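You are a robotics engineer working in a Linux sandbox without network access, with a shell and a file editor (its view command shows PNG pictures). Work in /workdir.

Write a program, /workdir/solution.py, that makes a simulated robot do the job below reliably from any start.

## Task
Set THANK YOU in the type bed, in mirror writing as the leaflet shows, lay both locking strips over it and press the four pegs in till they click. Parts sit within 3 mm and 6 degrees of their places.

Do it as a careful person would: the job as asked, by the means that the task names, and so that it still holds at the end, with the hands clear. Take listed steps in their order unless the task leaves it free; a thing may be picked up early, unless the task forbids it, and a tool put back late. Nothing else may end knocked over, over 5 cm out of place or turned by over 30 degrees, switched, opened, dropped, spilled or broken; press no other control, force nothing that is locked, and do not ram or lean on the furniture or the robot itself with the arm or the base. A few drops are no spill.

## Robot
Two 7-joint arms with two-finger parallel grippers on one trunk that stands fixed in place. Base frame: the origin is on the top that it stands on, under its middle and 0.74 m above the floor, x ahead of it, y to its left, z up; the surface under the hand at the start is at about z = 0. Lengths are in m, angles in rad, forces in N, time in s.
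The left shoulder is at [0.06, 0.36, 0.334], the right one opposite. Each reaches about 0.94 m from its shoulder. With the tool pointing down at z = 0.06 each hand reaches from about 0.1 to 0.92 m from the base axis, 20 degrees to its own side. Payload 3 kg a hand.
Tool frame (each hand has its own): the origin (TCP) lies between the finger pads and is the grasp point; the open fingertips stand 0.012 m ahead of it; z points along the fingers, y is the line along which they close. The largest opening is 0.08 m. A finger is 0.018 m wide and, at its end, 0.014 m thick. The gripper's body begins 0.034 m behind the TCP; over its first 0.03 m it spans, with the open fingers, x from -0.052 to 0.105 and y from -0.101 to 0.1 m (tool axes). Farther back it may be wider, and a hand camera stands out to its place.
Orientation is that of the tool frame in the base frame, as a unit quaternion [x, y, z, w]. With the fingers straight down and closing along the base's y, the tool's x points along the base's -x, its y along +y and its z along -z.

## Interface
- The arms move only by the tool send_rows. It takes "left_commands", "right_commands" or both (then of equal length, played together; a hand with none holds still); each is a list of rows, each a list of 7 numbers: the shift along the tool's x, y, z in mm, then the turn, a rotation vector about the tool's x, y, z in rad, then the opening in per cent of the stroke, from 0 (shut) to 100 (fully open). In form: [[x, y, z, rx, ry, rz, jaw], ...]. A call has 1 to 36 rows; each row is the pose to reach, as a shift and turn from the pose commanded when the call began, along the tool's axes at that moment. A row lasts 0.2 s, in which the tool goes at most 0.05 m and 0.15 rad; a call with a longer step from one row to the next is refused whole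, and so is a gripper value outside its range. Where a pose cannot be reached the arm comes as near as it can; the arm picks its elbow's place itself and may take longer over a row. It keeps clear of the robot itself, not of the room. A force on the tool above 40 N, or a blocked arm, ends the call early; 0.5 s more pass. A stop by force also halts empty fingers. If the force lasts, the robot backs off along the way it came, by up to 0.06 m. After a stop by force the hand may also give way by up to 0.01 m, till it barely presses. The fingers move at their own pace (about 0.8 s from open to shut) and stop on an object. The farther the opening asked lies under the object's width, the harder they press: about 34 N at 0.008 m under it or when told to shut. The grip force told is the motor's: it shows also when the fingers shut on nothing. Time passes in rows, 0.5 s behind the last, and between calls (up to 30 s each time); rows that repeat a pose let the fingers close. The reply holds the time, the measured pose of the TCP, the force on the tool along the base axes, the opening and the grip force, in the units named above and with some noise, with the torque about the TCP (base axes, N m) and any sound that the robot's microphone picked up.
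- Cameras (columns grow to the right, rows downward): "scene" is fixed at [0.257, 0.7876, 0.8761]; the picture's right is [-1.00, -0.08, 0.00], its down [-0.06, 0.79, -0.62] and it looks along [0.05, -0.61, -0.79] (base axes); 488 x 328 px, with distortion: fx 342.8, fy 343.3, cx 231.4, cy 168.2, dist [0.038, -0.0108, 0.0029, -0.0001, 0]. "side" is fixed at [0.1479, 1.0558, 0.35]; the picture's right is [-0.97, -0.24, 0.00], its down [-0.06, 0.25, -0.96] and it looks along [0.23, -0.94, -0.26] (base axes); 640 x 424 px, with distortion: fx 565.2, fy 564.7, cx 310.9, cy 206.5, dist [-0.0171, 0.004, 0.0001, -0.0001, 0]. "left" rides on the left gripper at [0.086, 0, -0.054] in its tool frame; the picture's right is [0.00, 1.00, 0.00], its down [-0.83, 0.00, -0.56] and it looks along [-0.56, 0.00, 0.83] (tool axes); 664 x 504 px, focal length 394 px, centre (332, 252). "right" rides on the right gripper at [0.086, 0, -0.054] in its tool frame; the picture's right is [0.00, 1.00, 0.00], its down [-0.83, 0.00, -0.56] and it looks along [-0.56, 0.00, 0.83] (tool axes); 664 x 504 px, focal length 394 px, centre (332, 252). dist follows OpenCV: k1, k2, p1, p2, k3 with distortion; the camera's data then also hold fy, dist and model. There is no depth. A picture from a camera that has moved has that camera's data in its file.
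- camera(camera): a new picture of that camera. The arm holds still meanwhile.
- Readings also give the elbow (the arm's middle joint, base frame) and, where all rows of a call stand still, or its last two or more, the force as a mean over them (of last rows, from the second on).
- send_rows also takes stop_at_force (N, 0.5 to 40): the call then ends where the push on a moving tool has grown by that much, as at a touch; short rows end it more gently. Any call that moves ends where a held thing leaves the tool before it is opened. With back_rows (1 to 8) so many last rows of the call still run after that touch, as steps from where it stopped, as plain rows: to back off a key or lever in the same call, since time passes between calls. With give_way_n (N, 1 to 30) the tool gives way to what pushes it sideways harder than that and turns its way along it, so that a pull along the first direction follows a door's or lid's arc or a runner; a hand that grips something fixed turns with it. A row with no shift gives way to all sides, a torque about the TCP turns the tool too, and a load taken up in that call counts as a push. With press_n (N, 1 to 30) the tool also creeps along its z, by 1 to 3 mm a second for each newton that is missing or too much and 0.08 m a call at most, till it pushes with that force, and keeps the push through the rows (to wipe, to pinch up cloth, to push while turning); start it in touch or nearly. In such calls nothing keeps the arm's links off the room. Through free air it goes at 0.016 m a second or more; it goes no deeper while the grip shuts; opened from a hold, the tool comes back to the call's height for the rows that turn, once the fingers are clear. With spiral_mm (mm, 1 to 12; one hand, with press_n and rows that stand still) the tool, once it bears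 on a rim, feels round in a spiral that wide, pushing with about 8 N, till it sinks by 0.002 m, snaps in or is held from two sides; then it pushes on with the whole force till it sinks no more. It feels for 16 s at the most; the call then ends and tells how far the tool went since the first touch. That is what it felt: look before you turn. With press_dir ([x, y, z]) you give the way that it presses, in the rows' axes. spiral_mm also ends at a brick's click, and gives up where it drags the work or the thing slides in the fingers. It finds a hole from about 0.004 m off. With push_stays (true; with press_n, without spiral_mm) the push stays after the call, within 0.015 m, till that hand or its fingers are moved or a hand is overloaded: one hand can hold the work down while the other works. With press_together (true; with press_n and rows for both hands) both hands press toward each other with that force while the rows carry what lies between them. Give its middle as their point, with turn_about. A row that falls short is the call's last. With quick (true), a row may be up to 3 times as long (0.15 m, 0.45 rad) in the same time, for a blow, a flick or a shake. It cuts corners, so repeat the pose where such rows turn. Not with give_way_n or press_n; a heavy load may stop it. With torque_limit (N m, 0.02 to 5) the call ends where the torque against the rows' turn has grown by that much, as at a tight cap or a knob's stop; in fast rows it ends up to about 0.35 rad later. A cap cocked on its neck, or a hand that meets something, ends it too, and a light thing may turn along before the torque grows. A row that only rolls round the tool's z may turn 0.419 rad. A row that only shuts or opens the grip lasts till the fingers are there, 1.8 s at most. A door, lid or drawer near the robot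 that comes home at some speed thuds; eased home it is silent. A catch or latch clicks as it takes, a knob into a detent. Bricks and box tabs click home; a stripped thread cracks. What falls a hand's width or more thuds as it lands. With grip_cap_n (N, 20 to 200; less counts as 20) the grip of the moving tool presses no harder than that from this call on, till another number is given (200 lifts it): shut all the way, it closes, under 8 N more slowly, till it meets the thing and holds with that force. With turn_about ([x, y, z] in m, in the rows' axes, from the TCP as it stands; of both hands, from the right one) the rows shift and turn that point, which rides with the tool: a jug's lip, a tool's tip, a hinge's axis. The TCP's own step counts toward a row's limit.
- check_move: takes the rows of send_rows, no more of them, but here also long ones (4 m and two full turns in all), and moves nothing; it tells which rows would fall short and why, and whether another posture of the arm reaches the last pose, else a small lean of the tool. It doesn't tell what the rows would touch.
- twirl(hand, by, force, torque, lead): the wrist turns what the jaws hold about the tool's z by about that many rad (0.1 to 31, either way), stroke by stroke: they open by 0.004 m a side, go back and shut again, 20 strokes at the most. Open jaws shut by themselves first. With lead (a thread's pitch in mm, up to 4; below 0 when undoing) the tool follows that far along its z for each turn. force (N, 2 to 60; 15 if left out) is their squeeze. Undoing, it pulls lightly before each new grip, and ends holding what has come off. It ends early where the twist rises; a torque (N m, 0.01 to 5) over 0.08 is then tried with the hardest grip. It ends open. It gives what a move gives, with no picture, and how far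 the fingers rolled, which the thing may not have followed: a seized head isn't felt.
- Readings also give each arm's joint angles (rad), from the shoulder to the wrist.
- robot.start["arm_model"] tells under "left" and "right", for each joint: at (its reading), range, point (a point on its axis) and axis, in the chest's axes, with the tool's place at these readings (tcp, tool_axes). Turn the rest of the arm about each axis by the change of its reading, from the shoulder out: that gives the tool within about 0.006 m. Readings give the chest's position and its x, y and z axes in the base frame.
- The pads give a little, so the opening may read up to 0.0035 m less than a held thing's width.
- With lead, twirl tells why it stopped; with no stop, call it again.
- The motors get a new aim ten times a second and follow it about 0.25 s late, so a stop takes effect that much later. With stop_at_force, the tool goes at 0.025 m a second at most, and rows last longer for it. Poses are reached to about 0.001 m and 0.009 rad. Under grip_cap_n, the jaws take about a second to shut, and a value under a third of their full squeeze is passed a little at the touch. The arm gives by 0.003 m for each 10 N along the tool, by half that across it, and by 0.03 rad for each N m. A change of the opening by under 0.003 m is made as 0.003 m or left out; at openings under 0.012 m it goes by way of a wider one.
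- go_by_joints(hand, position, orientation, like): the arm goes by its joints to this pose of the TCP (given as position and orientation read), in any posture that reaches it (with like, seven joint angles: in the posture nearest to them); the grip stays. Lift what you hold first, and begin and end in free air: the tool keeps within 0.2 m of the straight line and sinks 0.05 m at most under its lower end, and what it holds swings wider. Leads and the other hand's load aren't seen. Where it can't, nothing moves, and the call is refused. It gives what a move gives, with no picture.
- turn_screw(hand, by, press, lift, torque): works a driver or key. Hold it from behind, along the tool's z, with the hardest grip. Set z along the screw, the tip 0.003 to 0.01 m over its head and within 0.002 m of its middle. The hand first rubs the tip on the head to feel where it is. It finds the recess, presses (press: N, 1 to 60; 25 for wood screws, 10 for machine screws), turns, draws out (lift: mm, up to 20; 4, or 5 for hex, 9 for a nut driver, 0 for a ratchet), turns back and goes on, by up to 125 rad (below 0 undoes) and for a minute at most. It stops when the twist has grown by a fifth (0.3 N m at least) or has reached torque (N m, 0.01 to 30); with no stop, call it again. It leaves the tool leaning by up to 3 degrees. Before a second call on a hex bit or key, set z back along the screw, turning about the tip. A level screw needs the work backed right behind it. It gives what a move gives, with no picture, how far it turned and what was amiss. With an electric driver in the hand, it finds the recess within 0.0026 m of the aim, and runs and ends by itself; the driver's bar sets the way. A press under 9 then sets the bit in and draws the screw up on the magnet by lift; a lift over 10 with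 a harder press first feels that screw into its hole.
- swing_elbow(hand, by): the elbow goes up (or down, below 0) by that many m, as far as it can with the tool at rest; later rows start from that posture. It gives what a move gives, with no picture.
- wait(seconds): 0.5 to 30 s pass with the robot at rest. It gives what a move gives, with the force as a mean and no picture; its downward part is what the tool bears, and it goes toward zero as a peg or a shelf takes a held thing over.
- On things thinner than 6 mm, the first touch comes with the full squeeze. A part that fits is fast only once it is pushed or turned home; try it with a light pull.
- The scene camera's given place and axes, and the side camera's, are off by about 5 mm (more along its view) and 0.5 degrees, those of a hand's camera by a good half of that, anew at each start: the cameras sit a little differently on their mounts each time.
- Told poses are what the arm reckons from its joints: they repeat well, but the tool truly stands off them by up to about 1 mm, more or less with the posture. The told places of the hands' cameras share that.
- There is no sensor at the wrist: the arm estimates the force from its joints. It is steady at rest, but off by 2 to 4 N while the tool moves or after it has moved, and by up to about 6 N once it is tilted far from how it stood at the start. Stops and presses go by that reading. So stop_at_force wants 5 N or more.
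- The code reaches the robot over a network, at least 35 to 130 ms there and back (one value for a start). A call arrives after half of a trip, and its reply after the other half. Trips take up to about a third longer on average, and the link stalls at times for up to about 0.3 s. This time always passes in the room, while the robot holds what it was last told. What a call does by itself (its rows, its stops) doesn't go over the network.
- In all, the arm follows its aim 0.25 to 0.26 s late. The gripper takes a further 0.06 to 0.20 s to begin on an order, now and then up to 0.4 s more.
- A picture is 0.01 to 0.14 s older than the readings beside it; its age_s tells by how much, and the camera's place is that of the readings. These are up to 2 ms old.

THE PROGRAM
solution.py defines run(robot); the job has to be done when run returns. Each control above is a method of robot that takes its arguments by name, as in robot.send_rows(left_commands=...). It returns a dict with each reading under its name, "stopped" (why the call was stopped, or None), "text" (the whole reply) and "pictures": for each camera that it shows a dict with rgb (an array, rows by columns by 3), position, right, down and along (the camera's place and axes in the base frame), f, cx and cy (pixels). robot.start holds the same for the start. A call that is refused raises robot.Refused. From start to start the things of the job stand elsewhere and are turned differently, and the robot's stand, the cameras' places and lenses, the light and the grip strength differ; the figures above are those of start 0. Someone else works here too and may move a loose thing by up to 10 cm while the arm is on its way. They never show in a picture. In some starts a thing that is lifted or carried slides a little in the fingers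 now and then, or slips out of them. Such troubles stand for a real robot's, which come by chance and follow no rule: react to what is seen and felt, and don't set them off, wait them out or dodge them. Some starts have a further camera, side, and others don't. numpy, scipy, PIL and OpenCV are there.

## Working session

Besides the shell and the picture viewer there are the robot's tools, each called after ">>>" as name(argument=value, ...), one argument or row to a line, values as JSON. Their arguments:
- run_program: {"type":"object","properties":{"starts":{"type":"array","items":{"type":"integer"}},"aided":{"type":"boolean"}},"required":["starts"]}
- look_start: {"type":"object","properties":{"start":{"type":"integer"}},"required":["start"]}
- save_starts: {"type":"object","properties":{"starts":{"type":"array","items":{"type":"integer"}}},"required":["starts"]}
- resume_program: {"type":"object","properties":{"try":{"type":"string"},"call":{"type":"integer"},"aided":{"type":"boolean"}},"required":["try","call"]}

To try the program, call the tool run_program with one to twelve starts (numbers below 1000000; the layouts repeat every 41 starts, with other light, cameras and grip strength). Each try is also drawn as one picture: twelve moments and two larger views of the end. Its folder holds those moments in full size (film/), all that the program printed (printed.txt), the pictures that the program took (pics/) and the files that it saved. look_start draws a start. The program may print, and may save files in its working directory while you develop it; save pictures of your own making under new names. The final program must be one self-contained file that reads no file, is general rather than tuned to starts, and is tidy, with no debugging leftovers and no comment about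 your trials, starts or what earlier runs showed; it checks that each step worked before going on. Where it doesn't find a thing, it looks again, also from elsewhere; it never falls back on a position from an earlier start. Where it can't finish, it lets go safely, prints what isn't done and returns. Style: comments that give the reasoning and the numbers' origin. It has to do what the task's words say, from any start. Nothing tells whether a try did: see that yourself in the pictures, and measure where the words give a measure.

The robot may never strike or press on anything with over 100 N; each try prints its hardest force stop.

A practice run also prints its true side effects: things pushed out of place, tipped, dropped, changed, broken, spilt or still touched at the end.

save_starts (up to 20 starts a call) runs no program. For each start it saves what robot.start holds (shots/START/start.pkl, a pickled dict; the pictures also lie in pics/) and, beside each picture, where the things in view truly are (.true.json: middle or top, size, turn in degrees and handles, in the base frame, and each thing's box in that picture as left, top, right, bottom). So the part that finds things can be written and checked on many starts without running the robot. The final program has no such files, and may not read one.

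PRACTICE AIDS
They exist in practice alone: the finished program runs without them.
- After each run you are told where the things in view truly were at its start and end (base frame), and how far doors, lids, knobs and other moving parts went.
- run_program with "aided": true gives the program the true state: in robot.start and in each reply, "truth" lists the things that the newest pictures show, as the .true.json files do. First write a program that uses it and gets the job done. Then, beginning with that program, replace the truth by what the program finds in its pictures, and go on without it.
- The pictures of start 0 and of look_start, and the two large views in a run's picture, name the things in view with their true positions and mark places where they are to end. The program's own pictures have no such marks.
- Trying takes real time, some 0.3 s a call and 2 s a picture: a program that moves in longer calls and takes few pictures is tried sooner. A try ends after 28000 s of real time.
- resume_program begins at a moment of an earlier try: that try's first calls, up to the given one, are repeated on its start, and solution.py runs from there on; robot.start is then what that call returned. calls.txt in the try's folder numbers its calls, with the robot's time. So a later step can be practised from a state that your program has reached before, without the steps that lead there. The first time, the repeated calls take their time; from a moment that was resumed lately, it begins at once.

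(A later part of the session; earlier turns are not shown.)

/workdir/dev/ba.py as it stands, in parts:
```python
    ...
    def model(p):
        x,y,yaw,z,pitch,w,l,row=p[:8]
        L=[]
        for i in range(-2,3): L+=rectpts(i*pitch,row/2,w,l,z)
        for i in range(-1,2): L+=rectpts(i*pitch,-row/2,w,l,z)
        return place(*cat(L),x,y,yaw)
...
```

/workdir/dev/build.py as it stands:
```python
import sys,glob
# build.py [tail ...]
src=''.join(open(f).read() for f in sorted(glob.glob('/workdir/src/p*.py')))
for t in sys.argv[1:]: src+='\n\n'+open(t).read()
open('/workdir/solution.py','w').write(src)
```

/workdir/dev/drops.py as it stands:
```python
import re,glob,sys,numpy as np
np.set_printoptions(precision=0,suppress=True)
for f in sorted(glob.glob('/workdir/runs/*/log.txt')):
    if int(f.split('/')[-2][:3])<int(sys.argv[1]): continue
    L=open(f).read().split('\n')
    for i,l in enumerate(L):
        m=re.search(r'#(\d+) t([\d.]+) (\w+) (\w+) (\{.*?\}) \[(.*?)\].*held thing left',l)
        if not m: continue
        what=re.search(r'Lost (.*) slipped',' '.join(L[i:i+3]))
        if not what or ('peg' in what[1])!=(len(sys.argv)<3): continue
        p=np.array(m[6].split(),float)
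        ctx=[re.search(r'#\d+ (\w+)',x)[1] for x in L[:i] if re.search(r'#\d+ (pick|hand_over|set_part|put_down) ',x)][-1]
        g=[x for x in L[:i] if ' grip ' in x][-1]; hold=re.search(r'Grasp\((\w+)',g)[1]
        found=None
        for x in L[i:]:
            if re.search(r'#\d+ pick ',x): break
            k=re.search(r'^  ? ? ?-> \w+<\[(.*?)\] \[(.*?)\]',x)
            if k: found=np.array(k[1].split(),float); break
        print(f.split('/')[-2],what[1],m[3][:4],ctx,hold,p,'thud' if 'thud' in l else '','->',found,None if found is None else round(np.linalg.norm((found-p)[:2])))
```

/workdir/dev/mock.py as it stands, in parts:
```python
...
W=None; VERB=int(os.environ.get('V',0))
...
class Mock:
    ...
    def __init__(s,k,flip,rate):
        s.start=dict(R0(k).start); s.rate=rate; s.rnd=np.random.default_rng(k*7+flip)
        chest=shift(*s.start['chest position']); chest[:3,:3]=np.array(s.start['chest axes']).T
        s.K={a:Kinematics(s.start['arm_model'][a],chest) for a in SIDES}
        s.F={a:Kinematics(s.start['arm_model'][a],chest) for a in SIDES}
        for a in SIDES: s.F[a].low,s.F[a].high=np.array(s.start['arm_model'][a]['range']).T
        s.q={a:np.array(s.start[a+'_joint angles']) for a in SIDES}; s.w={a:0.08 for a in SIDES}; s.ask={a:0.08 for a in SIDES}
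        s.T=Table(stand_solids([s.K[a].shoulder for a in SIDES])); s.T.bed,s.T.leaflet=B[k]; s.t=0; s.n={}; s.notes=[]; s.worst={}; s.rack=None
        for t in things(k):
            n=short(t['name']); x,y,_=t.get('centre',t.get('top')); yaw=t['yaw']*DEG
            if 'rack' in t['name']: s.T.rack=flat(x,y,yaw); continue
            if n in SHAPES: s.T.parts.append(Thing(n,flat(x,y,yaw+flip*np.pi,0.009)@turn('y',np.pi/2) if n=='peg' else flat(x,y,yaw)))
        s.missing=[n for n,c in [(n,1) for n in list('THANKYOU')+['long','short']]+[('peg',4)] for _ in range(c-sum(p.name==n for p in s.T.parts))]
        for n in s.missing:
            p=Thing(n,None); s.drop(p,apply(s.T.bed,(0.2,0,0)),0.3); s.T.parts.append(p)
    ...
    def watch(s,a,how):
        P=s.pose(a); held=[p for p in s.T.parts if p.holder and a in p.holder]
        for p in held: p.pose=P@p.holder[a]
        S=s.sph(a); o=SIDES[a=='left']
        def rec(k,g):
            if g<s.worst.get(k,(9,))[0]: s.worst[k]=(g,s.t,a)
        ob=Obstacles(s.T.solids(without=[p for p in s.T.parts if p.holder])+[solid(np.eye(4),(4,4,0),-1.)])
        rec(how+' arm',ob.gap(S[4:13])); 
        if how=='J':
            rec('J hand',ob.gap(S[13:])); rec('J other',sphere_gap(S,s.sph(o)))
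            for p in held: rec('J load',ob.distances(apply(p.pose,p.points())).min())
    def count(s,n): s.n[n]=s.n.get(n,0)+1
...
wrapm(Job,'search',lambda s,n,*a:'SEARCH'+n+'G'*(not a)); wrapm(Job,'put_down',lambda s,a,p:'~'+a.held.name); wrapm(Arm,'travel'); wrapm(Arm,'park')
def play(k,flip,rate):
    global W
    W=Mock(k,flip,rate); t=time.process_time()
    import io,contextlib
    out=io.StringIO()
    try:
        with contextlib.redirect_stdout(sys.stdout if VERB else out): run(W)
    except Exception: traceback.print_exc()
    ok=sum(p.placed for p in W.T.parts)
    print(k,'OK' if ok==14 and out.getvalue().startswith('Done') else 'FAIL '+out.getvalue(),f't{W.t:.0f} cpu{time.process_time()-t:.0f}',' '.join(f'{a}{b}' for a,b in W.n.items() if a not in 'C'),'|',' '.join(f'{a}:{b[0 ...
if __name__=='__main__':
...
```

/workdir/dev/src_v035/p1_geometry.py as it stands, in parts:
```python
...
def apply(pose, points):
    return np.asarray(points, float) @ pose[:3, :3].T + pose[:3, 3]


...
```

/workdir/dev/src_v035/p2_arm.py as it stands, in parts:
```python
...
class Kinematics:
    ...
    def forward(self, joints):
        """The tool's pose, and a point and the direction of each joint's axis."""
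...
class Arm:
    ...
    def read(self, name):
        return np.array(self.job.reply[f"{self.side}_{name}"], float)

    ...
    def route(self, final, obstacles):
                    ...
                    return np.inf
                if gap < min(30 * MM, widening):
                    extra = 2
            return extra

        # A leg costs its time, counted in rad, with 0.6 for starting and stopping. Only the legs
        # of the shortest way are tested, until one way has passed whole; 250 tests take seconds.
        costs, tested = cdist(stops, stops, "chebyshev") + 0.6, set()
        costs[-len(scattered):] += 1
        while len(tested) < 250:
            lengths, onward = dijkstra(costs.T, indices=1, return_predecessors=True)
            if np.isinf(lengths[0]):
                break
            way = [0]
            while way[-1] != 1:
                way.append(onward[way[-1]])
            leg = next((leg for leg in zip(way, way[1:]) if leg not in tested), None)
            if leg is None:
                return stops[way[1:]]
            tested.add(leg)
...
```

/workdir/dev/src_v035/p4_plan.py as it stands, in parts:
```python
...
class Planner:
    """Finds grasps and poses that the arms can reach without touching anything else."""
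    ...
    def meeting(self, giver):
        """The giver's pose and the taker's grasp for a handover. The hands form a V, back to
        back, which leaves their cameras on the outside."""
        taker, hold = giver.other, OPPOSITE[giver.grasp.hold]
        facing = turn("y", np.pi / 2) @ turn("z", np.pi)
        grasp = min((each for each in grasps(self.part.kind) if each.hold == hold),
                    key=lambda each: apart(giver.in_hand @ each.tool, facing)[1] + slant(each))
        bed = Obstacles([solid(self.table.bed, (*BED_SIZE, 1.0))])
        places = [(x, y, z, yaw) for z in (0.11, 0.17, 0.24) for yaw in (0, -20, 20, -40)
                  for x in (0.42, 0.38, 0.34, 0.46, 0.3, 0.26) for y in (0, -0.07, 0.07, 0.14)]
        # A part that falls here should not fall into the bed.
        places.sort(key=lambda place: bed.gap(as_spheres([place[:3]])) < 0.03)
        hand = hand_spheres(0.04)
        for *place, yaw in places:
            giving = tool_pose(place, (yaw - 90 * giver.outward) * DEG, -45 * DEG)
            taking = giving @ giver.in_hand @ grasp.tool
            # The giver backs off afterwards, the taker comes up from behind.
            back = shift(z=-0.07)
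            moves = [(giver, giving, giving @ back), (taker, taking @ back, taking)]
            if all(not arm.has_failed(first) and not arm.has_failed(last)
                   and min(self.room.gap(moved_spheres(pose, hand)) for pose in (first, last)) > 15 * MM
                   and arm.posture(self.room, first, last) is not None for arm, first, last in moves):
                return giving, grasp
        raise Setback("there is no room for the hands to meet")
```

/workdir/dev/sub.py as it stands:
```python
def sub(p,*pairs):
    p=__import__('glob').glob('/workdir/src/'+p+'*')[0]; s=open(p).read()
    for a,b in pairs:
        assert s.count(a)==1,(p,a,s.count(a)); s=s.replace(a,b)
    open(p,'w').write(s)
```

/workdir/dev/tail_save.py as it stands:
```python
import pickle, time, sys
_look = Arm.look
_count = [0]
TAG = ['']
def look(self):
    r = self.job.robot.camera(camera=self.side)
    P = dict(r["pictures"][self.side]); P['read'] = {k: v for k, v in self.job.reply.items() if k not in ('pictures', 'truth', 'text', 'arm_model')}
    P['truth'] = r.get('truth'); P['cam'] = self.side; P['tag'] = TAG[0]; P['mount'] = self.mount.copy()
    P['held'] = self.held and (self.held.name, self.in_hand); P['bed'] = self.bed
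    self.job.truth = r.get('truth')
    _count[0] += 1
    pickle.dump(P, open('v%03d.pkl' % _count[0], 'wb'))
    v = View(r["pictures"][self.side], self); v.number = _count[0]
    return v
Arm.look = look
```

View /workdir/start0/pics/000_scene.png

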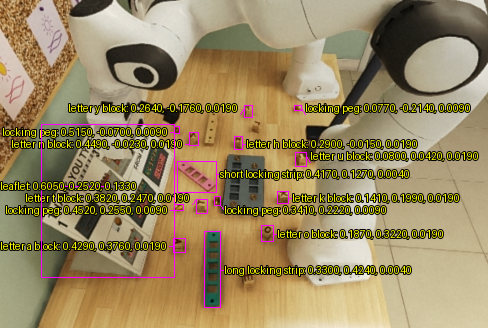

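```bash
cd /workdir && python - <<'E'
exec(open('dev/sub.py').read())
sub('p4',('''        places = [(x, y, z, yaw) for z in (0.11, 0.17, 0.24) for yaw in (0, -20, 20, -40)
                  for x in (0.42, 0.38, 0.34, 0.46, 0.3, 0.26) for y in (0, -0.07, 0.07, 0.14)]
        # A part that falls here should not fall into the bed.
''','''        # A part that falls should not fall into the bed, nor roll far: the hands best meet low
        # down, half way between the bed and the leaflet.
        spots = sorted(itertools.product(np.arange(0.26, 0.47, 0.04), np.arange(-0.05, 0.21, 0.05)),
                       key=lambda spot: np.linalg.norm(spot - apply(self.table.bed, (0, 0.125, 0))[:2]))
        places = [(*spot, z, yaw) for z in (0.11, 0.17, 0.24) for yaw in (0, -20, 20, -40) for spot in spots]
'''))
sub('p2',('''        costs[-len(scattered):] += 1
''','''        costs[-len(scattered):] += 1
        if self.held:   # a load is carried low, where a fall does the least harm
            costs += [5 * max(model.forward(stop)[0][2, 3] - 0.12, 0) for stop in stops]
'''))
E
python dev/build.py dev/tail_save.py dev/tail_log.py; cat dev/lib.py | head -30
python - <<'E'
s=open('/workdir/dev/mock.py').read()
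if 'carryz' not in s:
    s=s.replace("            for p in held: rec('J load'","            if held: s.carryz.append(P[2,3])\n            for p in held: rec('J load'")
    s=s.replace("s.worst={};","s.worst={}; s.carryz=[]; s.meet=set();")
    s=s.replace("def play(k,flip,rate):","_meet=Planner.meeting\ndef meeting(self,g):\n    r=_meet(self,g); W.meet.add(tuple((r[0][:3,3]*100).round().astype(int).tolist())); return r\nPlanner.meeting=meeting\ndef play(k,flip,rate):")
    s=s.replace("f't{W.t:.0f} cpu","f'z{np.percentile(W.carryz,[50,90,100]).round(2)} {W.meet} t{W.t:.0f} cpu")
    open('/workdir/dev/mock.py','w').write(s)
E
(OMP_NUM_THREADS=1 python dev/mock.py 1 0 0 1 6 10 21 30 39 25 > /tmp/a.txt 2>&1 &  OMP_NUM_THREADS=1 python dev/mock.py 0 0 2 4 12 13 22 34 36 38 > /tmp/b.txt 2>&1; wait); cat /tmp/a.txt /tmp/b.txt
```

```text
import glob,pickle,sys,json,time
exec(compile(''.join(open(f).read() for f in sorted(glob.glob('/workdir/src/p*.py'))),'SRC','exec'))
np.set_printoptions(precision=3,suppress=True,linewidth=170)
def load(f): return pickle.load(open(f,'rb'))
class R0:
    def __init__(s,start): s.start=load(f'/workdir/shots/{start%41}/start.pkl')
def views_of(run,start,job=None,sel=None):
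    job=job or Job(R0(start)); out=[]
    for f in sorted(glob.glob(run+'/v*.pkl')):
        if sel and int(f[-7:-4]) not in sel: continue
        P=load(f); job.reply=P['read']; v=View(P,job.arms[P['cam']=='right']); v.P=P; v.f=f; out.append(v)
    return job,out
def draw(view,items,scale=1):
    im=cv2.resize(np.ascontiguousarray(view.P['rgb'][...,::-1]),None,fx=scale,fy=scale,interpolation=cv2.INTER_CUBIC)
    h=cv2.resize(view.hidden.astype(np.uint8),None,fx=scale,fy=scale,interpolation=0)
    cv2.drawContours(im,cv2.findContours(h,cv2.RETR_LIST,cv2.CHAIN_APPROX_NONE)[0],-1,(255,255,0),1)
    for shapes,pose,label in items:
        loc=inverse(view.pose)@pose
        for sh in shapes:
            p,n=outline(view,sh.pieces,loc)
            for u in (view.pixels(apply(loc,p))+0.5)*scale-0.5: cv2.circle(im,tuple(np.round(np.clip(u,-1e4,1e4)).astype(int)),0 if scale<2 else 1,(255,0,0),-1)
        u=np.clip((view.project(pose[:3,3])*scale),-1e4,1e4).astype(int)
        if label: cv2.putText(im,label,(u[0]+10,u[1]+22),0,0.45,(255,0,0),1)
    return im
def sheet(ims,cols,out='pics/m.png'):
    h=max(i.shape[0] for i in ims); w=max(i.shape[1] for i in ims)
    ims=[np.pad(i,((0,h-i.shape[0]),(0,w-i.shape[1]),(0,0))) for i in ims]
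    while len(ims)%cols: ims.append(ims[0]*0)
    cv2.imwrite('/workdir/'+out,np.vstack([np.hstack(ims[k:k+cols]) for k in range(0,len(ims),cols)]))
def short(n): return n[7].upper() if 'block' in n else n.split()[0] if 'strip' in n else 'peg' if 'peg' in n else n
0 OK z[0.11 0.13 0.2 ] {(38, 15, 11)} t824 cpu20 J183 P178 Pcali6 Psurv13 R262 Pinsp3 | J arm:19 J hand:15 J other:25 R arm:19 J load:14 | ~Y ~O ~U ~peg ~peg ~peg 
1 OK z[0.1  0.13 0.18] {(42, 20, 11)} t863 cpu24 J180 P183 Pcali6 Psurv14 R272 Pinsp3 | J arm:16 J hand:10 J other:6@44 R arm:10 J load:14 | ~H ~A ~K ~U ~peg ~peg ~peg 
6 OK z[0.11 0.13 0.18] {(42, -5, 11)} t681 cpu16 J129 P164 Pcali6 Psurv11 R232 Pinsp3 | J arm:52 J hand:9 J other:41 R arm:52 J load:14 | ~N ~long ~peg 
10 OK z[0.1  0.12 0.13] {(38, 15, 11)} t789 cpu22 J178 P169 Pcali6 Psurv12 R242 Pinsp3 | J arm:21 J hand:14 J other:25 R arm:10 J load:14 | ~T ~N ~peg ~peg 
21 OK z[0.1  0.12 0.15] {(38, 0, 11)} t933 cpu35 J210 P191 Pcali6 Psurv14 R292 Pinsp3 | J arm:18 J hand:4@739 J other:48 R arm:7@759 J load:15 | ~T ~A ~K ~O ~U ~short ~peg ~peg ~peg [the right hand has no free way to [ 0.31 -0.39  0.07]] ~peg 
30 OK z[0.1  0.13 0.15] {(42, 10, 11)} t713 cpu16 J147 P165 Pcali6 Psurv12 R232 Pinsp3 | J arm:28 J hand:15 J other:47 R arm:17 J load:14 | ~T ~N ~Y 
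39 OK z[0.1  0.12 0.15] {(42, 20, 11)} t782 cpu22 J167 P170 Pcali6 Psurv13 R242 Pinsp3 | J arm:7@679 J hand:12 J other:13 R arm:4@702 J load:14 | ~N ~K ~Y ~O [no hand can get at the place] 
25 OK z[0.1  0.12 0.14] {(42, 5, 11)} t721 cpu13 J144 P168 Pcali6 Psurv11 R242 Pinsp3 | J arm:40 J hand:18 J other:14 R arm:33 J load:14 | ~T ~O ~U ~peg 
2 OK z[0.11 0.13 0.15] {(38, 5, 11)} t803 cpu22 J174 P172 Pcali6 Psurv11 R252 Pinsp3 | J arm:19 J hand:18 J other:31 R arm:7@662 J load:15 | ~A ~K ~Y ~U ~peg 
4 OK z[0.1  0.12 0.13] {(42, 20, 11)} t796 cpu20 J164 P173 Pcali6 Psurv12 R252 Pinsp3 | J arm:28 J hand:18 J other:37 R arm:30 J load:14 | ~H ~K ~O ~U ~short 
12 OK z[0.1  0.13 0.16] {(42, 10, 11)} t713 cpu18 J150 P165 Pcali6 Psurv10 R240 Pinsp3 | J arm:23 J hand:18 J other:51 R arm:13 J load:14 | ~K SHORT ~Y [the left hand missed the long strip] ~long 
13 OK z[0.1  0.12 0.18] {(42, -5, 11)} t664 cpu17 J127 P163 Pcali6 Psurv10 R232 Pinsp3 | J arm:13 J hand:5@74 J other:41 R arm:13 J load:15 | ~K ~U ~short 
22 OK z[0.1  0.12 0.14] {(42, 20, 11)} t780 cpu25 J167 P171 Pcali6 Psurv14 R242 Pinsp3 | J arm:32 J hand:15 J other:6@41 R arm:30 J load:14 | ~T ~K ~O ~peg 
34 OK z[0.11 0.13 0.17] {(38, 0, 11)} t754 cpu18 J160 P169 Pcali6 Psurv12 R242 Pinsp3 | J arm:45 J hand:19 J other:38 R arm:45 J load:15 | SHORT ~H ~A ~K ~peg ('missing', ['O'])
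36 OK z[0.1  0.12 0.13] {(42, 20, 11)} t757 cpu23 J170 P167 Pcali6 Psurv14 R232 Pinsp3 | J arm:32 J hand:14 J other:6@42 R arm:30 J load:14 | ~N ~K ~Y 
38 OK z[0.11 0.13 0.16] {(42, -5, 11)} t762 cpu19 J163 P169 Pcali6 Psurv12 R242 Pinsp3 | J arm:21 J hand:-0@4 J other:37 R arm:11 J load:14 | ~T ~H SHORT ~K ~U 
```

>>> run_program(
  starts=[41,42,44,60,63,65,70,75,79,71,80],
)

```text
start 41: the program ran to its end; ended at 989 s after 685 calls; force stops 0; side effects: none; picture: runs/036_start41/film.png
truly, at the start (base frame, m): letter t block middle [0.382, 0.247, 0.019], turned -94.0 degrees; letter h block middle [0.29, -0.015, 0.019], turned 174.0 degrees; letter a block middle [0.429, 0.376, 0.019], turned 89.0 degrees; letter n block middle [0.449, -0.023, 0.019], turned 23.0 degrees; letter k block middle [0.141, 0.199, 0.019], turned -81.0 degrees; long locking strip middle [0.33, 0.424, 0.004], turned 95.0 degrees; letter y block middle [0.264, -0.176, 0.019], turned -162.0 degrees; letter o block middle [0.187, 0.322, 0.019], turned -32.0 degrees; letter u block middle [0.08, 0.042, 0.019], turned 19.0 degrees; short locking strip middle [0.417, 0.127, 0.004], turned -38.0 degrees; locking peg middle [0.452, 0.255, 0.009], turned 30.0 degrees; locking peg middle [0.341, 0.222, 0.009], turned 92.0 degrees; locking peg middle [0.077, -0.214, 0.009], turned 158.0 degrees; locking peg middle [0.515, -0.07, 0.009], turned -60.0 degrees; leaflet middle [0.605, 0.252, 0.133], turned -91.0 degrees; carton of blank cards middle [0.64, -0.47, 0.035], turned -83.0 degrees
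truly, at the end (base frame, m): letter t block middle [0.289, 0.09, 0.031], turned -90.0 degrees; letter h block middle [0.289, 0.12, 0.031], turned 90.0 degrees; letter a block middle [0.289, 0.15, 0.031], turned -90.0 degrees; letter n block middle [0.289, 0.18, 0.031], turned 90.0 degrees; letter k block middle [0.289, 0.21, 0.031], turned -90.0 degrees; long locking strip middle [0.289, 0.15, 0.03], turned 90.0 degrees; letter y block middle [0.231, 0.12, 0.031], turned -90.0 degrees; letter o block middle [0.231, 0.15, 0.031], turned -90.0 degrees; letter u block middle [0.231, 0.18, 0.031], turned -90.0 degrees; short locking strip middle [0.23, 0.15, 0.03], turned -90.0 degrees; locking peg middle [0.289, 0.24, 0.034], turned 105.0 degrees; locking peg middle [0.289, 0.06, 0.034], turned 76.0 degrees; locking peg middle [0.231, 0.09, 0.034], turned 74.0 degrees; locking peg middle [0.231, 0.21, 0.034], turned 89.0 degrees; letter e block middle [0.235, 0.46, 0.019], turned -75.0 degrees
Done: THANK YOU is set, both strips lie over it and all four pegs clicked.

start 42: the program ran to its end; ended at 1258 s after 808 calls; force stops 0; side effects: none; picture: runs/036_start42/film.png
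truly, at the start (base frame, m): letter t block middle [0.357, 0.51, 0.019], turned 55.0 degrees; letter h block middle [0.111, 0.145, 0.019], turned -180.0 degrees; letter a block middle [0.388, 0.418, 0.019], turned 142.0 degrees; letter n block middle [0.558, -0.049, 0.019], turned -138.0 degrees; letter k block middle [0.216, 0.454, 0.019], turned -12.0 degrees; long locking strip middle [0.494, 0.471, 0.004], turned 85.0 degrees; letter y block middle [0.331, 0.024, 0.019], turned -163.0 degrees; letter o block middle [0.34, 0.363, 0.019], turned 156.0 degrees; letter u block middle [0.194, -0.099, 0.019], turned 133.0 degrees; short locking strip middle [0.464, 0.259, 0.004], turned -58.0 degrees; locking peg middle [0.38, 0.073, 0.009], turned -140.0 degrees; locking peg middle [0.189, 0.139, 0.009], turned -129.0 degrees; locking peg middle [0.193, -0.174, 0.009], turned -130.0 degrees; locking peg middle [0.097, -0.064, 0.009], turned -177.0 degrees; leaflet middle [0.664, 0.2, 0.133], turned -90.0 degrees; letter e block middle [0.285, 0.51, 0.019], turned -75.0 degrees
truly, at the end (base frame, m): letter t block middle [0.339, 0.14, 0.031], turned -90.0 degrees; letter h block middle [0.339, 0.17, 0.031], turned 90.0 degrees; letter a block middle [0.339, 0.2, 0.031], turned -90.0 degrees; letter n block middle [0.339, 0.23, 0.031], turned -90.0 degrees; letter k block middle [0.339, 0.26, 0.031], turned -90.0 degrees; long locking strip middle [0.339, 0.2, 0.03], turned -90.0 degrees; letter y block middle [0.281, 0.17, 0.031], turned -90.0 degrees; letter o block middle [0.281, 0.2, 0.031], turned 90.0 degrees; letter u block middle [0.281, 0.23, 0.031], turned -90.0 degrees; short locking strip middle [0.281, 0.2, 0.03], turned -90.0 degrees; locking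 peg middle [0.281, 0.26, 0.034], turned 78.0 degrees; locking peg middle [0.281, 0.14, 0.034], turned -106.0 degrees; locking peg middle [0.339, 0.11, 0.034], turned 76.0 degrees; locking peg middle [0.339, 0.29, 0.034], turned 75.0 degrees; letter e block middle [0.285, 0.51, 0.019], turned -75.0 degrees
Done: THANK YOU is set, both strips lie over it and all four pegs clicked.

start 44: the program ran to its end; ended at 1440 s after 959 calls; force stops 0; side effects: none; picture: runs/036_start44/film.png
truly, at the start (base frame, m): letter t block middle [0.132, 0.198, 0.019], turned 36.0 degrees; letter h block middle [0.171, -0.214, 0.019], turned 91.0 degrees; letter a block middle [0.191, -0.018, 0.019], turned 76.0 degrees; letter n block middle [0.21, -0.159, 0.019], turned -136.0 degrees; letter k block middle [0.241, 0.293, 0.019], turned 40.0 degrees; long locking strip middle [0.392, 0.332, 0.004], turned -83.0 degrees; letter y block middle [0.144, 0.084, 0.019], turned -85.0 degrees; letter o block middle [0.314, 0.415, 0.019], turned -120.0 degrees; letter u block middle [0.391, -0.214, 0.019], turned 33.0 degrees; short locking strip middle [0.38, 0.129, 0.004], turned -113.0 degrees; locking peg middle [0.359, -0.092, 0.009], turned 17.0 degrees; locking peg middle [0.452, 0.004, 0.009], turned 102.0 degrees; locking peg middle [0.26, -0.043, 0.009], turned -46.0 degrees; locking peg middle [0.466, 0.109, 0.009], turned -75.0 degrees; leaflet middle [0.597, 0.212, 0.133], turned -91.0 degrees; letter e block middle [0.235, 0.46, 0.019], turned -75.0 degrees
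truly, at the end (base frame, m): letter t block middle [0.289, 0.09, 0.031], turned -90.0 degrees; letter h block middle [0.289, 0.12, 0.031], turned 90.0 degrees; letter a block middle [0.289, 0.15, 0.031], turned -90.0 degrees; letter n block middle [0.289, 0.18, 0.031], turned -90.0 degrees; letter k block middle [0.289, 0.21, 0.031], turned -90.0 degrees; long locking strip middle [0.289, 0.15, 0.03], turned -90.0 degrees; letter y block middle [0.231, 0.12, 0.031], turned -90.0 degrees; letter o block middle [0.231, 0.15, 0.031], turned -90.0 degrees; letter u block middle [0.231, 0.18, 0.031], turned -90.0 degrees; short locking strip middle [0.231, 0.15, 0.03], turned 90.0 degrees; locking peg middle [0.289, 0.06, 0.034], turned -165.0 degrees; locking peg middle [0.231, 0.21, 0.034], turned 105.0 degrees; locking peg middle [0.289, 0.24, 0.034], turned 96.0 degrees; locking peg middle [0.231, 0.09, 0.034], turned 106.0 degrees; letter e block middle [0.235, 0.46, 0.019], turned -75.0 degrees
Done: THANK YOU is set, both strips lie over it and all four pegs clicked.

start 60: the program ran to its end; ended at 1028 s after 726 calls; force stops 0; side effects: none; picture: runs/036_start60/film.png
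truly, at the start (base frame, m): letter t block middle [0.654, 0.292, 0.019], turned -31.0 degrees; letter h block middle [0.074, -0.123, 0.019], turned -161.0 degrees; letter a block middle [0.603, 0.273, 0.019], turned 139.0 degrees; letter n block middle [0.16, 0.167, 0.019], turned 75.0 degrees; letter k block middle [0.378, 0.302, 0.019], turned -178.0 degrees; long locking strip middle [0.245, 0.343, 0.004], turned 46.0 degrees; letter y block middle [0.174, 0.031, 0.019], turned 144.0 degrees; letter o block middle [0.274, -0.006, 0.019], turned -107.0 degrees; letter u block middle [-0.017, 0.111, 0.019], turned 36.0 degrees; short locking strip middle [0.496, 0.244, 0.004], turned 115.0 degrees; locking peg middle [0.237, 0.19, 0.009], turned 126.0 degrees; locking peg middle [0.333, 0.061, 0.009], turned 91.0 degrees; locking peg middle [0.113, 0.03, 0.009], turned -44.0 degrees; locking peg middle [0.423, 0.03, 0.009], turned 3.0 degrees; letter e block middle [0.491, 0.371, 0.019], turned -120.0 degrees; leaflet middle [0.469, -0.135, 0.133], turned -131.0 degrees
truly, at the end (base frame, m): letter t block middle [0.267, 0.072, 0.031], turned -135.0 degrees; letter h block middle [0.289, 0.093, 0.031], turned 45.0 degrees; letter a block middle [0.31, 0.114, 0.031], turned -135.0 degrees; letter n block middle [0.331, 0.135, 0.031], turned 45.0 degrees; letter k block middle [0.352, 0.156, 0.031], turned -135.0 degrees; long locking strip middle [0.31, 0.115, 0.03], turned -135.0 degrees; letter y block middle [0.248, 0.134, 0.031], turned -135.0 degrees; letter o block middle [0.269, 0.155, 0.031], turned -135.0 degrees; letter u block middle [0.29, 0.176, 0.031], turned -135.0 degrees; short locking strip middle [0.269, 0.155, 0.03], turned 45.0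 degrees; locking peg middle [0.374, 0.178, 0.034], turned 0.0 degrees; locking peg middle [0.247, 0.05, 0.034], turned 57.0 degrees; locking peg middle [0.227, 0.113, 0.034], turned 29.0 degrees; locking peg middle [0.312, 0.197, 0.034], turned 30.0 degrees; leaflet middle [0.469, -0.135, 0.133], turned -131.0 degrees
Done: THANK YOU is set, both strips lie over it and all four pegs clicked.

start 63: the program ran to its end; ended at 906 s after 636 calls; force stops 0; side effects: none; picture: runs/036_start63/film.png
truly, at the start (base frame, m): letter t block middle [0.504, 0.311, 0.019], turned -93.0 degrees; letter h block middle [0.264, 0.012, 0.019], turned 3.0 degrees; letter a block middle [0.449, 0.208, 0.019], turned -7.0 degrees; letter n block middle [0.205, 0.143, 0.019], turned 106.0 degrees; letter k block middle [0.164, 0.261, 0.019], turned 171.0 degrees; long locking strip middle [0.368, 0.506, 0.004], turned 109.0 degrees; letter y block middle [0.367, -0.187, 0.019], turned 54.0 degrees; letter o block middle [0.18, 0.44, 0.019], turned -111.0 degrees; letter u block middle [0.334, -0.139, 0.019], turned -96.0 degrees; short locking strip middle [0.451, 0.102, 0.004], turned 147.0 degrees; locking peg middle [0.511, -0.032, 0.009], turned 163.0 degrees; locking peg middle [0.09, 0.003, 0.009], turned 156.0 degrees; locking peg middle [0.174, -0.125, 0.009], turned 2.0 degrees; locking peg middle [0.337, -0.065, 0.009], turned 28.0 degrees; leaflet middle [0.652, 0.192, 0.133], turned -92.0 degrees; letter e block middle [0.285, 0.51, 0.019], turned -75.0 degrees
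truly, at the end (base frame, m): letter t block middle [0.339, 0.14, 0.031], turned -90.0 degrees; letter h block middle [0.339, 0.17, 0.031], turned 90.0 degrees; letter a block middle [0.339, 0.2, 0.031], turned -90.0 degrees; letter n block middle [0.339, 0.23, 0.031], turned 90.0 degrees; letter k block middle [0.339, 0.26, 0.031], turned -90.0 degrees; long locking strip middle [0.339, 0.2, 0.03], turned 90.0 degrees; letter y block middle [0.281, 0.17, 0.031], turned -90.0 degrees; letter o block middle [0.281, 0.2, 0.031], turned -90.0 degrees; letter u block middle [0.281, 0.23, 0.031], turned -90.0 degrees; short locking strip middle [0.281, 0.2, 0.03], turned -90.0 degrees; locking peg middle [0.339, 0.11, 0.034], turned 76.0 degrees; locking peg middle [0.281, 0.14, 0.034], turned 78.0 degrees; locking peg middle [0.281, 0.26, 0.034], turned 89.0 degrees; locking peg middle [0.339, 0.29, 0.034], turned 88.0 degrees; letter e block middle [0.285, 0.51, 0.019], turned -75.0 degrees
Done: THANK YOU is set, both strips lie over it and all four pegs clicked.

start 65: the program ran to its end; ended at 993 s after 684 calls; force stops 0; side effects: none; picture: runs/036_start65/film.png
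truly, at the start (base frame, m): letter t block middle [0.445, 0.213, 0.019], turned -3.0 degrees; letter h block middle [0.134, 0.179, 0.019], turned -122.0 degrees; letter a block middle [0.24, -0.074, 0.019], turned 76.0 degrees; letter n block middle [0.299, -0.094, 0.019], turned 7.0 degrees; letter k block middle [0.303, 0.247, 0.019], turned -27.0 degrees; long locking strip middle [0.48, 0.443, 0.004], turned -88.0 degrees; letter y block middle [0.443, -0.122, 0.019], turned 135.0 degrees; letter o block middle [0.367, 0.308, 0.019], turned 152.0 degrees; letter u block middle [0.343, -0.264, 0.019], turned 91.0 degrees; short locking strip middle [0.411, 0.108, 0.004], turned 114.0 degrees; locking peg middle [0.075, -0.015, 0.009], turned 167.0 degrees; locking peg middle [0.384, 0.212, 0.009], turned 179.0 degrees; locking peg middle [0.191, -0.075, 0.009], turned 13.0 degrees; locking peg middle [0.131, -0.095, 0.009], turned 88.0 degrees; leaflet middle [0.614, 0.1, 0.133], turned -90.0 degrees; carton of blank cards middle [0.64, -0.52, 0.035], turned -83.0 degrees
truly, at the end (base frame, m): letter t block middle [0.289, 0.04, 0.031], turned -90.0 degrees; letter h block middle [0.289, 0.07, 0.031], turned -90.0 degrees; letter a block middle [0.289, 0.1, 0.031], turned -90.0 degrees; letter n block middle [0.289, 0.13, 0.031], turned 90.0 degrees; letter k block middle [0.289, 0.16, 0.031], turned -90.0 degrees; long locking strip middle [0.29, 0.1, 0.03], turned 90.0 degrees; letter y block middle [0.231, 0.07, 0.031], turned -90.0 degrees; letter o block middle [0.231, 0.1, 0.031], turned 90.0 degrees; letter u block middle [0.231, 0.13, 0.031], turned -90.0 degrees; short locking strip middle [0.231, 0.1, 0.03], turned 90.0 degrees; locking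 peg middle [0.231, 0.04, 0.034], turned 105.0 degrees; locking peg middle [0.289, 0.19, 0.034], turned -165.0 degrees; locking peg middle [0.289, 0.01, 0.034], turned 93.0 degrees; locking peg middle [0.231, 0.16, 0.034], turned 89.0 degrees; letter e block middle [0.235, 0.41, 0.019], turned -75.0 degrees
Done: THANK YOU is set, both strips lie over it and all four pegs clicked.

start 70: the program ran to its end; ended at 863 s after 595 calls; force stops 0; side effects: none; picture: runs/036_start70/film.png
truly, at the start (base frame, m): letter t block middle [0.472, 0.232, 0.019], turned 53.0 degrees; letter h block middle [0.214, -0.128, 0.019], turned 146.0 degrees; letter a block middle [0.321, 0.359, 0.019], turned -141.0 degrees; letter n block middle [0.268, -0.067, 0.019], turned 95.0 degrees; letter k block middle [0.203, 0.094, 0.019], turned 176.0 degrees; long locking strip middle [0.447, 0.465, 0.004], turned 30.0 degrees; letter y block middle [0.223, -0.244, 0.019], turned 103.0 degrees; letter o block middle [0.455, 0.326, 0.019], turned 20.0 degrees; letter u block middle [0.498, 0.01, 0.019], turned -7.0 degrees; short locking strip middle [0.318, 0.257, 0.004], turned -6.0 degrees; locking peg middle [0.402, -0.266, 0.009], turned -57.0 degrees; locking peg middle [0.368, -0.188, 0.009], turned -62.0 degrees; locking peg middle [0.453, 0.092, 0.009], turned -46.0 degrees; locking peg middle [0.394, -0.035, 0.009], turned -3.0 degrees; leaflet middle [0.639, 0.112, 0.133], turned -89.0 degrees; letter l block middle [0.28, -0.145, 0.019], turned -110.0 degrees
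truly, at the end (base frame, m): letter t block middle [0.339, 0.04, 0.031], turned -90.0 degrees; letter h block middle [0.339, 0.07, 0.031], turned 90.0 degrees; letter a block middle [0.339, 0.1, 0.031], turned -90.0 degrees; letter n block middle [0.339, 0.13, 0.031], turned 90.0 degrees; letter k block middle [0.339, 0.16, 0.031], turned -90.0 degrees; long locking strip middle [0.339, 0.099, 0.03], turned -90.0 degrees; letter y block middle [0.281, 0.07, 0.031], turned -90.0 degrees; letter o block middle [0.281, 0.1, 0.031], turned -90.0 degrees; letter u block middle [0.281, 0.13, 0.031], turned -90.0 degrees; short locking strip middle [0.281, 0.1, 0.03], turned 90.0 degrees; locking peg middle [0.281, 0.16, 0.034], turned 103.0 degrees; locking peg middle [0.281, 0.04, 0.034], turned -105.0 degrees; locking peg middle [0.339, 0.19, 0.034], turned -83.0 degrees; locking peg middle [0.339, 0.01, 0.034], turned -77.0 degrees; letter e block middle [0.285, 0.41, 0.019], turned -75.0 degrees
Done: THANK YOU is set, both strips lie over it and all four pegs clicked.

start 75: the program ran to its end; ended at 902 s after 640 calls; force stops 0; side effects: none; picture: runs/036_start75/film.png
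truly, at the start (base frame, m): letter t block middle [0.366, 0.271, 0.019], turned -128.0 degrees; letter h block middle [0.324, -0.443, 0.019], turned 80.0 degrees; letter a block middle [0.288, 0.141, 0.019], turned 106.0 degrees; letter n block middle [0.342, -0.151, 0.019], turned 61.0 degrees; letter k block middle [0.231, 0.141, 0.019], turned -180.0 degrees; long locking strip middle [0.463, 0.347, 0.004], turned 85.0 degrees; letter y block middle [0.465, -0.377, 0.019], turned -60.0 degrees; letter o block middle [0.12, -0.007, 0.019], turned -126.0 degrees; letter u block middle [0.464, -0.131, 0.019], turned 176.0 degrees; short locking strip middle [0.371, 0.13, 0.004], turned 100.0 degrees; locking peg middle [0.291, -0.18, 0.009], turned -156.0 degrees; locking peg middle [0.362, -0.069, 0.009], turned 121.0 degrees; locking peg middle [0.299, -0.239, 0.009], turned -72.0 degrees; locking peg middle [0.475, -0.044, 0.009], turned -124.0 degrees; leaflet middle [0.609, -0.021, 0.133], turned -91.0 degrees; carton of blank cards middle [0.64, -0.62, 0.035], turned -83.0 degrees
truly, at the end (base frame, m): letter t block middle [0.289, -0.06, 0.031], turned -90.0 degrees; letter h block middle [0.289, -0.03, 0.031], turned 90.0 degrees; letter a block middle [0.289, 0.0, 0.031], turned -90.0 degrees; letter n block middle [0.289, 0.03, 0.031], turned 90.0 degrees; letter k block middle [0.289, 0.06, 0.031], turned -90.0 degrees; long locking strip middle [0.289, 0.0, 0.03], turned -90.0 degrees; letter y block middle [0.231, -0.03, 0.031], turned -90.0 degrees; letter o block middle [0.231, 0.0, 0.031], turned 90.0 degrees; letter u block middle [0.231, 0.03, 0.031], turned -90.0 degrees; short locking strip middle [0.231, 0.0, 0.03], turned 90.0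 degrees; locking peg middle [0.289, 0.09, 0.034], turned 104.0 degrees; locking peg middle [0.231, -0.06, 0.034], turned 98.0 degrees; locking peg middle [0.289, -0.09, 0.034], turned 89.0 degrees; locking peg middle [0.231, 0.06, 0.034], turned 75.0 degrees
Done: THANK YOU is set, both strips lie over it and all four pegs clicked.

start 79: the program ran to its end; ended at 1082 s after 733 calls; force stops 0; side effects: none; picture: runs/036_start79/film.png
truly, at the start (base frame, m): letter t block middle [0.587, 0.213, 0.019], turned 105.0 degrees; letter h block middle [0.224, -0.364, 0.019], turned -118.0 degrees; letter a block middle [0.131, 0.204, 0.019], turned -59.0 degrees; letter n block middle [0.334, -0.243, 0.019], turned 24.0 degrees; letter k block middle [0.125, -0.004, 0.019], turned 147.0 degrees; long locking strip middle [0.401, 0.328, 0.004], turned 70.0 degrees; letter y block middle [0.194, -0.071, 0.019], turned 156.0 degrees; letter o block middle [0.463, 0.091, 0.019], turned -160.0 degrees; letter u block middle [0.127, -0.263, 0.019], turned 164.0 degrees; short locking strip middle [0.433, -0.107, 0.004], turned -102.0 degrees; locking peg middle [0.374, -0.301, 0.009], turned 171.0 degrees; locking peg middle [0.433, -0.108, 0.014], turned 47.0 degrees; locking peg middle [0.497, -0.221, 0.009], turned -90.0 degrees; locking peg middle [0.356, -0.385, 0.009], turned 99.0 degrees; leaflet middle [0.656, -0.097, 0.133], turned -90.0 degrees; letter l block middle [0.28, -0.295, 0.019], turned -110.0 degrees
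truly, at the end (base frame, m): letter t block middle [0.339, -0.11, 0.031], turned -90.0 degrees; letter h block middle [0.339, -0.08, 0.031], turned -90.0 degrees; letter a block middle [0.339, -0.05, 0.031], turned -90.0 degrees; letter n block middle [0.339, -0.02, 0.031], turned -90.0 degrees; letter k block middle [0.339, 0.01, 0.031], turned -90.0 degrees; long locking strip middle [0.34, -0.05, 0.03], turned -90.0 degrees; letter y block middle [0.281, -0.08, 0.031], turned -90.0 degrees; letter o block middle [0.281, -0.05, 0.031], turned 90.0 degrees; letter u block middle [0.281, -0.02, 0.031], turned -90.0 degrees; short locking strip middle [0.281, -0.051, 0.03], turned -90.0 degrees; locking peg middle [0.339, -0.14, 0.034], turned -96.0 degrees; locking peg middle [0.281, -0.11, 0.034], turned -75.0 degrees; locking peg middle [0.339, 0.04, 0.034], turned 45.0 degrees; locking peg middle [0.281, 0.01, 0.034], turned -75.0 degrees
Done: THANK YOU is set, both strips lie over it and all four pegs clicked.

start 71: the program ran to its end; ended at 816 s after 590 calls; force stops 0; side effects: none; picture: runs/036_start71/film.png
truly, at the start (base frame, m): letter t block middle [0.191, 0.273, 0.019], turned 154.0 degrees; letter h block middle [0.505, -0.135, 0.019], turned 166.0 degrees; letter a block middle [0.429, 0.184, 0.019], turned 51.0 degrees; letter n block middle [0.511, -0.057, 0.019], turned 80.0 degrees; letter k block middle [0.282, 0.242, 0.019], turned 81.0 degrees; long locking strip middle [0.371, 0.33, 0.004], turned -167.0 degrees; letter y block middle [0.471, -0.276, 0.019], turned 70.0 degrees; letter o block middle [0.484, 0.184, 0.019], turned 130.0 degrees; letter u block middle [0.279, -0.3, 0.019], turned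 -80.0 degrees; short locking strip middle [0.165, 0.098, 0.004], turned 77.0 degrees; locking peg middle [0.226, -0.134, 0.009], turned 92.0 degrees; locking peg middle [0.398, -0.297, 0.009], turned 174.0 degrees; locking peg middle [0.454, 0.084, 0.009], turned -118.0 degrees; locking peg middle [0.193, -0.065, 0.009], turned 84.0 degrees; leaflet middle [0.659, 0.07, 0.133], turned -89.0 degrees; letter l block middle [0.28, -0.145, 0.019], turned -110.0 degrees
truly, at the end (base frame, m): letter t block middle [0.339, 0.04, 0.031], turned -90.0 degrees; letter h block middle [0.339, 0.07, 0.031], turned -90.0 degrees; letter a block middle [0.339, 0.1, 0.031], turned -90.0 degrees; letter n block middle [0.339, 0.13, 0.031], turned 90.0 degrees; letter k block middle [0.339, 0.16, 0.031], turned -90.0 degrees; long locking strip middle [0.339, 0.1, 0.03], turned 90.0 degrees; letter y block middle [0.281, 0.07, 0.031], turned -90.0 degrees; letter o block middle [0.281, 0.1, 0.031], turned 90.0 degrees; letter u block middle [0.281, 0.13, 0.031], turned -90.0 degrees; short locking strip middle [0.281, 0.1, 0.03], turned 90.0 degrees; locking peg middle [0.281, 0.04, 0.034], turned 93.0 degrees; locking peg middle [0.339, 0.19, 0.034], turned -104.0 degrees; locking peg middle [0.339, 0.01, 0.034], turned -94.0 degrees; locking peg middle [0.281, 0.16, 0.034], turned 83.0 degrees; letter e block middle [0.285, 0.41, 0.019], turned -75.0 degrees
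Done: THANK YOU is set, both strips lie over it and all four pegs clicked.

start 80: the program ran to its end; ended at 906 s after 638 calls; force stops 0; side effects: none; picture: runs/036_start80/film.png
truly, at the start (base frame, m): letter t block middle [0.527, 0.254, 0.019], turned 12.0 degrees; letter h block middle [0.353, -0.197, 0.019], turned -152.0 degrees; letter a block middle [0.201, 0.205, 0.019], turned 160.0 degrees; letter n block middle [0.527, 0.2, 0.019], turned 133.0 degrees; letter k block middle [0.132, 0.245, 0.019], turned 118.0 degrees; long locking strip middle [0.461, 0.512, 0.004], turned 68.0 degrees; letter y block middle [0.094, 0.133, 0.019], turned 119.0 degrees; letter o block middle [0.182, 0.306, 0.019], turned 158.0 degrees; letter u block middle [0.51, 0.117, 0.019], turned -167.0 degrees; short locking strip middle [0.43, 0.277, 0.004], turned 120.0 degrees; locking peg middle [0.366, -0.12, 0.009], turned -117.0 degrees; locking peg middle [0.31, -0.106, 0.009], turned 48.0 degrees; locking peg middle [0.159, -0.066, 0.009], turned 112.0 degrees; locking peg middle [0.405, 0.113, 0.009], turned -160.0 degrees; letter e block middle [0.285, 0.51, 0.019], turned -75.0 degrees; leaflet middle [0.664, 0.2, 0.133], turned -90.0 degrees
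truly, at the end (base frame, m): letter t block middle [0.339, 0.14, 0.031], turned -90.0 degrees; letter h block middle [0.339, 0.17, 0.031], turned -90.0 degrees; letter a block middle [0.339, 0.2, 0.031], turned -90.0 degrees; letter n block middle [0.339, 0.23, 0.031], turned 90.0 degrees; letter k block middle [0.339, 0.26, 0.031], turned -90.0 degrees; long locking strip middle [0.34, 0.2, 0.03], turned -90.0 degrees; letter y block middle [0.281, 0.17, 0.031], turned -90.0 degrees; letter o block middle [0.281, 0.2, 0.031], turned 90.0 degrees; letter u block middle [0.281, 0.23, 0.031], turned -90.0 degrees; short locking strip middle [0.281, 0.2, 0.03], turned 90.0 degrees; locking peg middle [0.339, 0.11, 0.034], turned -88.0 degrees; locking peg middle [0.339, 0.29, 0.034], turned 76.0 degrees; locking peg middle [0.281, 0.14, 0.034], turned 88.0 degrees; locking peg middle [0.281, 0.26, 0.034], turned 104.0 degrees; letter e block middle [0.285, 0.51, 0.019], turned -75.0 degrees
Done: THANK YOU is set, both strips lie over it and all four pegs clicked.
```

```bash
cd /workdir && python dev/sum.py 036; python dev/drops.py 36; python dev/drops.py 36 x
```

```text
== 036_start41 ['683', '988.5'] Done: THANK YOU is set, both strips lie over it and all four pegs clicked.
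 SURVEY#21R |T#69 l |H#94 l |A#118 l |N#144 r@ |K#171 r |Y#200 l~ r |O#251 l~ r |U#301 r~ r@ INSPECT#347 |long#353 r |short#382 r INSPECT#408 |peg#414 lup~ llo r PRESS#473 'snap' |peg#480 lsk~ llo r@ PRESS#541 'snap' |peg#550o llo r PRESS#593 'snap' |peg#600Rx lsk~ llo r PRESS#671 'snap' INSPECT#678
== 036_start42 ['805', '1257.6'] Done: THANK YOU is set, both strips lie over it and all four pegs clicked.
 SURVEY#20R |T#61oo l |H#88 r~ r@ |A#133 l~ l@ |N#180 r |K#208 l~ r |Y#259 r |O#284 r |U#310 l~ r INSPECT#361 |long#366 lo |short#391 r INSPECT#420 |peg#425R lup~ llo r@ PRESS#491 'snap' |peg#500 lup~ llo r@ PRESS#564 'snap' |peg#571 lsk~ llo r@ PRESS#633 'snap' |peg#642
   [Lost a peg is no longer where it was] SEARCH#647 EXAMINE#661..x4 rlo l@ PRESS#798 'snap' INSPECT#805
== 036_start44 ['954', '1439.9'] Done: THANK YOU is set, both strips lie over it and all four pegs clicked.
 SURVEY#21R |T#72 r~RRx
   [Setback the left hand did not get there: the robot refused]~
   [Lost block T is no longer where it was] SEARCH#106 EXAMINE#112 r~ r@ |H#165 lRRx
   [Setback the right hand did not get there: the robot refused]~ r@ |A#225 r@ |N#252 l~ r@ |K#302 r~
   {ODD joints 0.10 stopped (right hand): the held thing left the tool;  measured one}
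   [Lost block K slipped out of the right hand] SEARCH#317 EXAMINE#323 EXAMINE#338 cpu9oo cpu9 rup~
   [Lost block K may have rolled over] SEARCH#372 EXAMINE#377 cpu8 rlo l~ r@ |Y#455 l~ r@ |O#508 l~ r@ |U#559 r INSPECT#585 |long#590 lo |short#613 lo INSPECT#639 |peg#641 llo r@ PRESS#682 'snap' |peg#691 rup~ llo
   {ODD joints 0.09 stopped (left hand): the held thing left the tool;  measured one} 'thud'
   [Lost a peg slipped out of the left hand] SEARCH#729 EXAMINE#731 lup~ rlo lo@ PRESS#797 'snap' |peg#804 rsk~ llo r@ PRESS#872 'snap' |peg#879 lsk~ lloo r@ PRESS#943 'snap' INSPECT#952
== 036_start60 ['723', '1027.8'] Done: THANK YOU is set, both strips lie over it and all four pegs clicked.
 SURVEY#22 |T#54 l |H#79 l~RRR l |A#137
   [Lost block A is no longer where it was] SEARCH#142 EXAMINE#144 l |N#169 r |K#197 lo |Y#223 r |O#248 r@ |U#275 r~ r@ INSPECT#324 |long#330 l~ r |short#377 r INSPECT#404 |peg#408 rsk~ rlo l@ PRESS#471 'snap' |peg#478
   [Lost a peg is no longer where it was] SEARCH#488 EXAMINE#490
   [Setback the right hand missed a peg] lsk~ llo r@ PRESS#568 'snap' |peg#577 lup~ llo r@ PRESS#641 'snap' |peg#648 lsk~ llo r@ PRESS#713 'snap' INSPECT#720
== 036_start63 ['635', '906.4'] Done: THANK YOU is set, both strips lie over it and all four pegs clicked.
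 SURVEY#20Roo |T#63 l~ lo@ |H#110 r@ |A#135 l@ |N#163 r |K#190 l~ r@ |Y#239 r |O#265 l~ r@ |U#313 r@ INSPECT#341 |long#346
   [Lost the long strip is no longer where it was] SEARCH#350 EXAMINE#352 l |short#380 r INSPECT#408 |peg#413 llo r PRESS#451 'snap' |peg#458 llo r@ PRESS#503 'snap' |peg#512 llo r PRESS#553 'snap' |peg#560 lsk~ llo r PRESS#622 'snap' INSPECT#629
== 036_start65 ['682', '992.5'] Done: THANK YOU is set, both strips lie over it and all four pegs clicked.
 SURVEY#20 |T#54 l@ |H#80 r@ |A#107 r |N#132 r@ |K#159 r@ |Y#185 r |O#211 l@ |U#240 l~ r@ INSPECT#290 |long#295o l |short#321 lo INSPECT#346 |peg#348
   [Lost a peg is no longer where it was] SEARCH#352 EXAMINE#354..x3 rlo~ llo r@ PRESS#496 'snap' |peg#503 llo r PRESS#545 'snap' |peg#552 llo r@ PRESS#597 'snap' |peg#608 lsk~R llo r PRESS#670 'snap' INSPECT#677
== 036_start70 ['593', '863.3'] Done: THANK YOU is set, both strips lie over it and all four pegs clicked.
 SURVEY#20o |T#57o l@ |H#84 l |A#110 rR
   [Setback the left hand did not get there: it fell short]~ l |N#167 l@ |K#192 r |Y#220Rx l~ l |O#279o lo |U#305 l INSPECT#330 |long#332 l |short#357 r INSPECT#387o |peg#393 rlo lo PRESS#433 'snap' |peg#440 rlo l@ PRESS#482 'snap' |peg#491 llo r@ PRESS#531 'snap' |peg#540 rlo l@ PRESS#582 'snap' INSPECT#591
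== 036_start71 ['590', '816.0'] Done: THANK YOU is set, both strips lie over it and all four pegs clicked.
 SURVEY#20 |T#48o l~ r@ |H#96 r |A#122 l@ |N#148 r~ r@ |K#194 r |Y#218 r~ r |O#263 lo@ |U#292 l@ INSPECT#321 |long#323 l |short#348 r INSPECT#378 |peg#383 rlo l@ PRESS#426 'snap' |peg#433 rlo l@ PRESS#474 'snap' |peg#483 llo r@ PRESS#525 'snap' |peg#534 llo r@ PRESS#577 'snap' INSPECT#584o
== 036_start75 ['640', '901.7'] Done: THANK YOU is set, both strips lie over it and all four pegs clicked.
oo SURVEY#21o |T#56 l |H#81 r~ r@ |A#128 l~ l@ |N#177 r@ |K#206 r~ r |Y#249 r |O#275 r~ l |U#325 r@ INSPECT#353 |long#358 l |short#382 lo INSPECT#408 |peg#410 llo r@ PRESS#451 'snap' |peg#458 llo r PRESS#499 'snap' |peg#506 rsk~ llo r PRESS#578 'snap' |peg#585 llo r PRESS#626 'snap' INSPECT#633
== 036_start79 ['733', '1081.9'] Done: THANK YOU is set, both strips lie over it and all four pegs clicked.
 SURVEY#20 |T#56 l~ r@ |H#106 r~ r@ |A#151 r |N#177 l@ |K#206o r~o l@ |Y#255 l@ |O#280 l |U#306 r~o l INSPECT#356 |long#362 l |short#390 ro INSPECT#416 |peg#418 rlo
   {ODD joints 0.99 stopped (right hand): the held thing left the tool;  measured one}
   [Lost a peg slipped out of the right hand] SEARCH#433 EXAMINE#436o rsk~ rlo l@ PRESS#512 'snap' |peg#519 rlo l@ PRESS#562 'snap' |peg#571 rlo l@ PRESS#620 'snap' |peg#627 rbo lup~ rlo l@ PRESS#717 'snap' INSPECT#726
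== 036_start80 ['637', '905.7'] Done: THANK YOU is set, both strips lie over it and all four pegs clicked.
 SURVEY#20 |T#51
   [Lost block T is no longer where it was] SEARCH#60 EXAMINE#65 lo |H#95 r@ |A#118 r@ |N#145 l~R l |K#197 r~ r |Y#248 r~ r |O#299 l~o r@ |U#351 r@ INSPECT#378 |long#383 lo |short#408o lo INSPECT#434 |peg#436 llo r@ PRESS#477 'snap' |peg#484 rlo l PRESS#524 'snap' |peg#531 llo r@ PRESS#572 'snap' |peg#579o llo r@ PRESS#622 'snap' INSPECT#631
036_start44 a peg go_b hand_over lower [358.  49.  99.] thud -> [361.  -0.   9.] 49
036_start79 a peg go_b hand_over lower [ 487. -232.   69.]  -> [ 511. -248.    9.] 29
036_start44 block K go_b put_down top [153. 142.  87.]  -> [135. 104.  14.] 43
```

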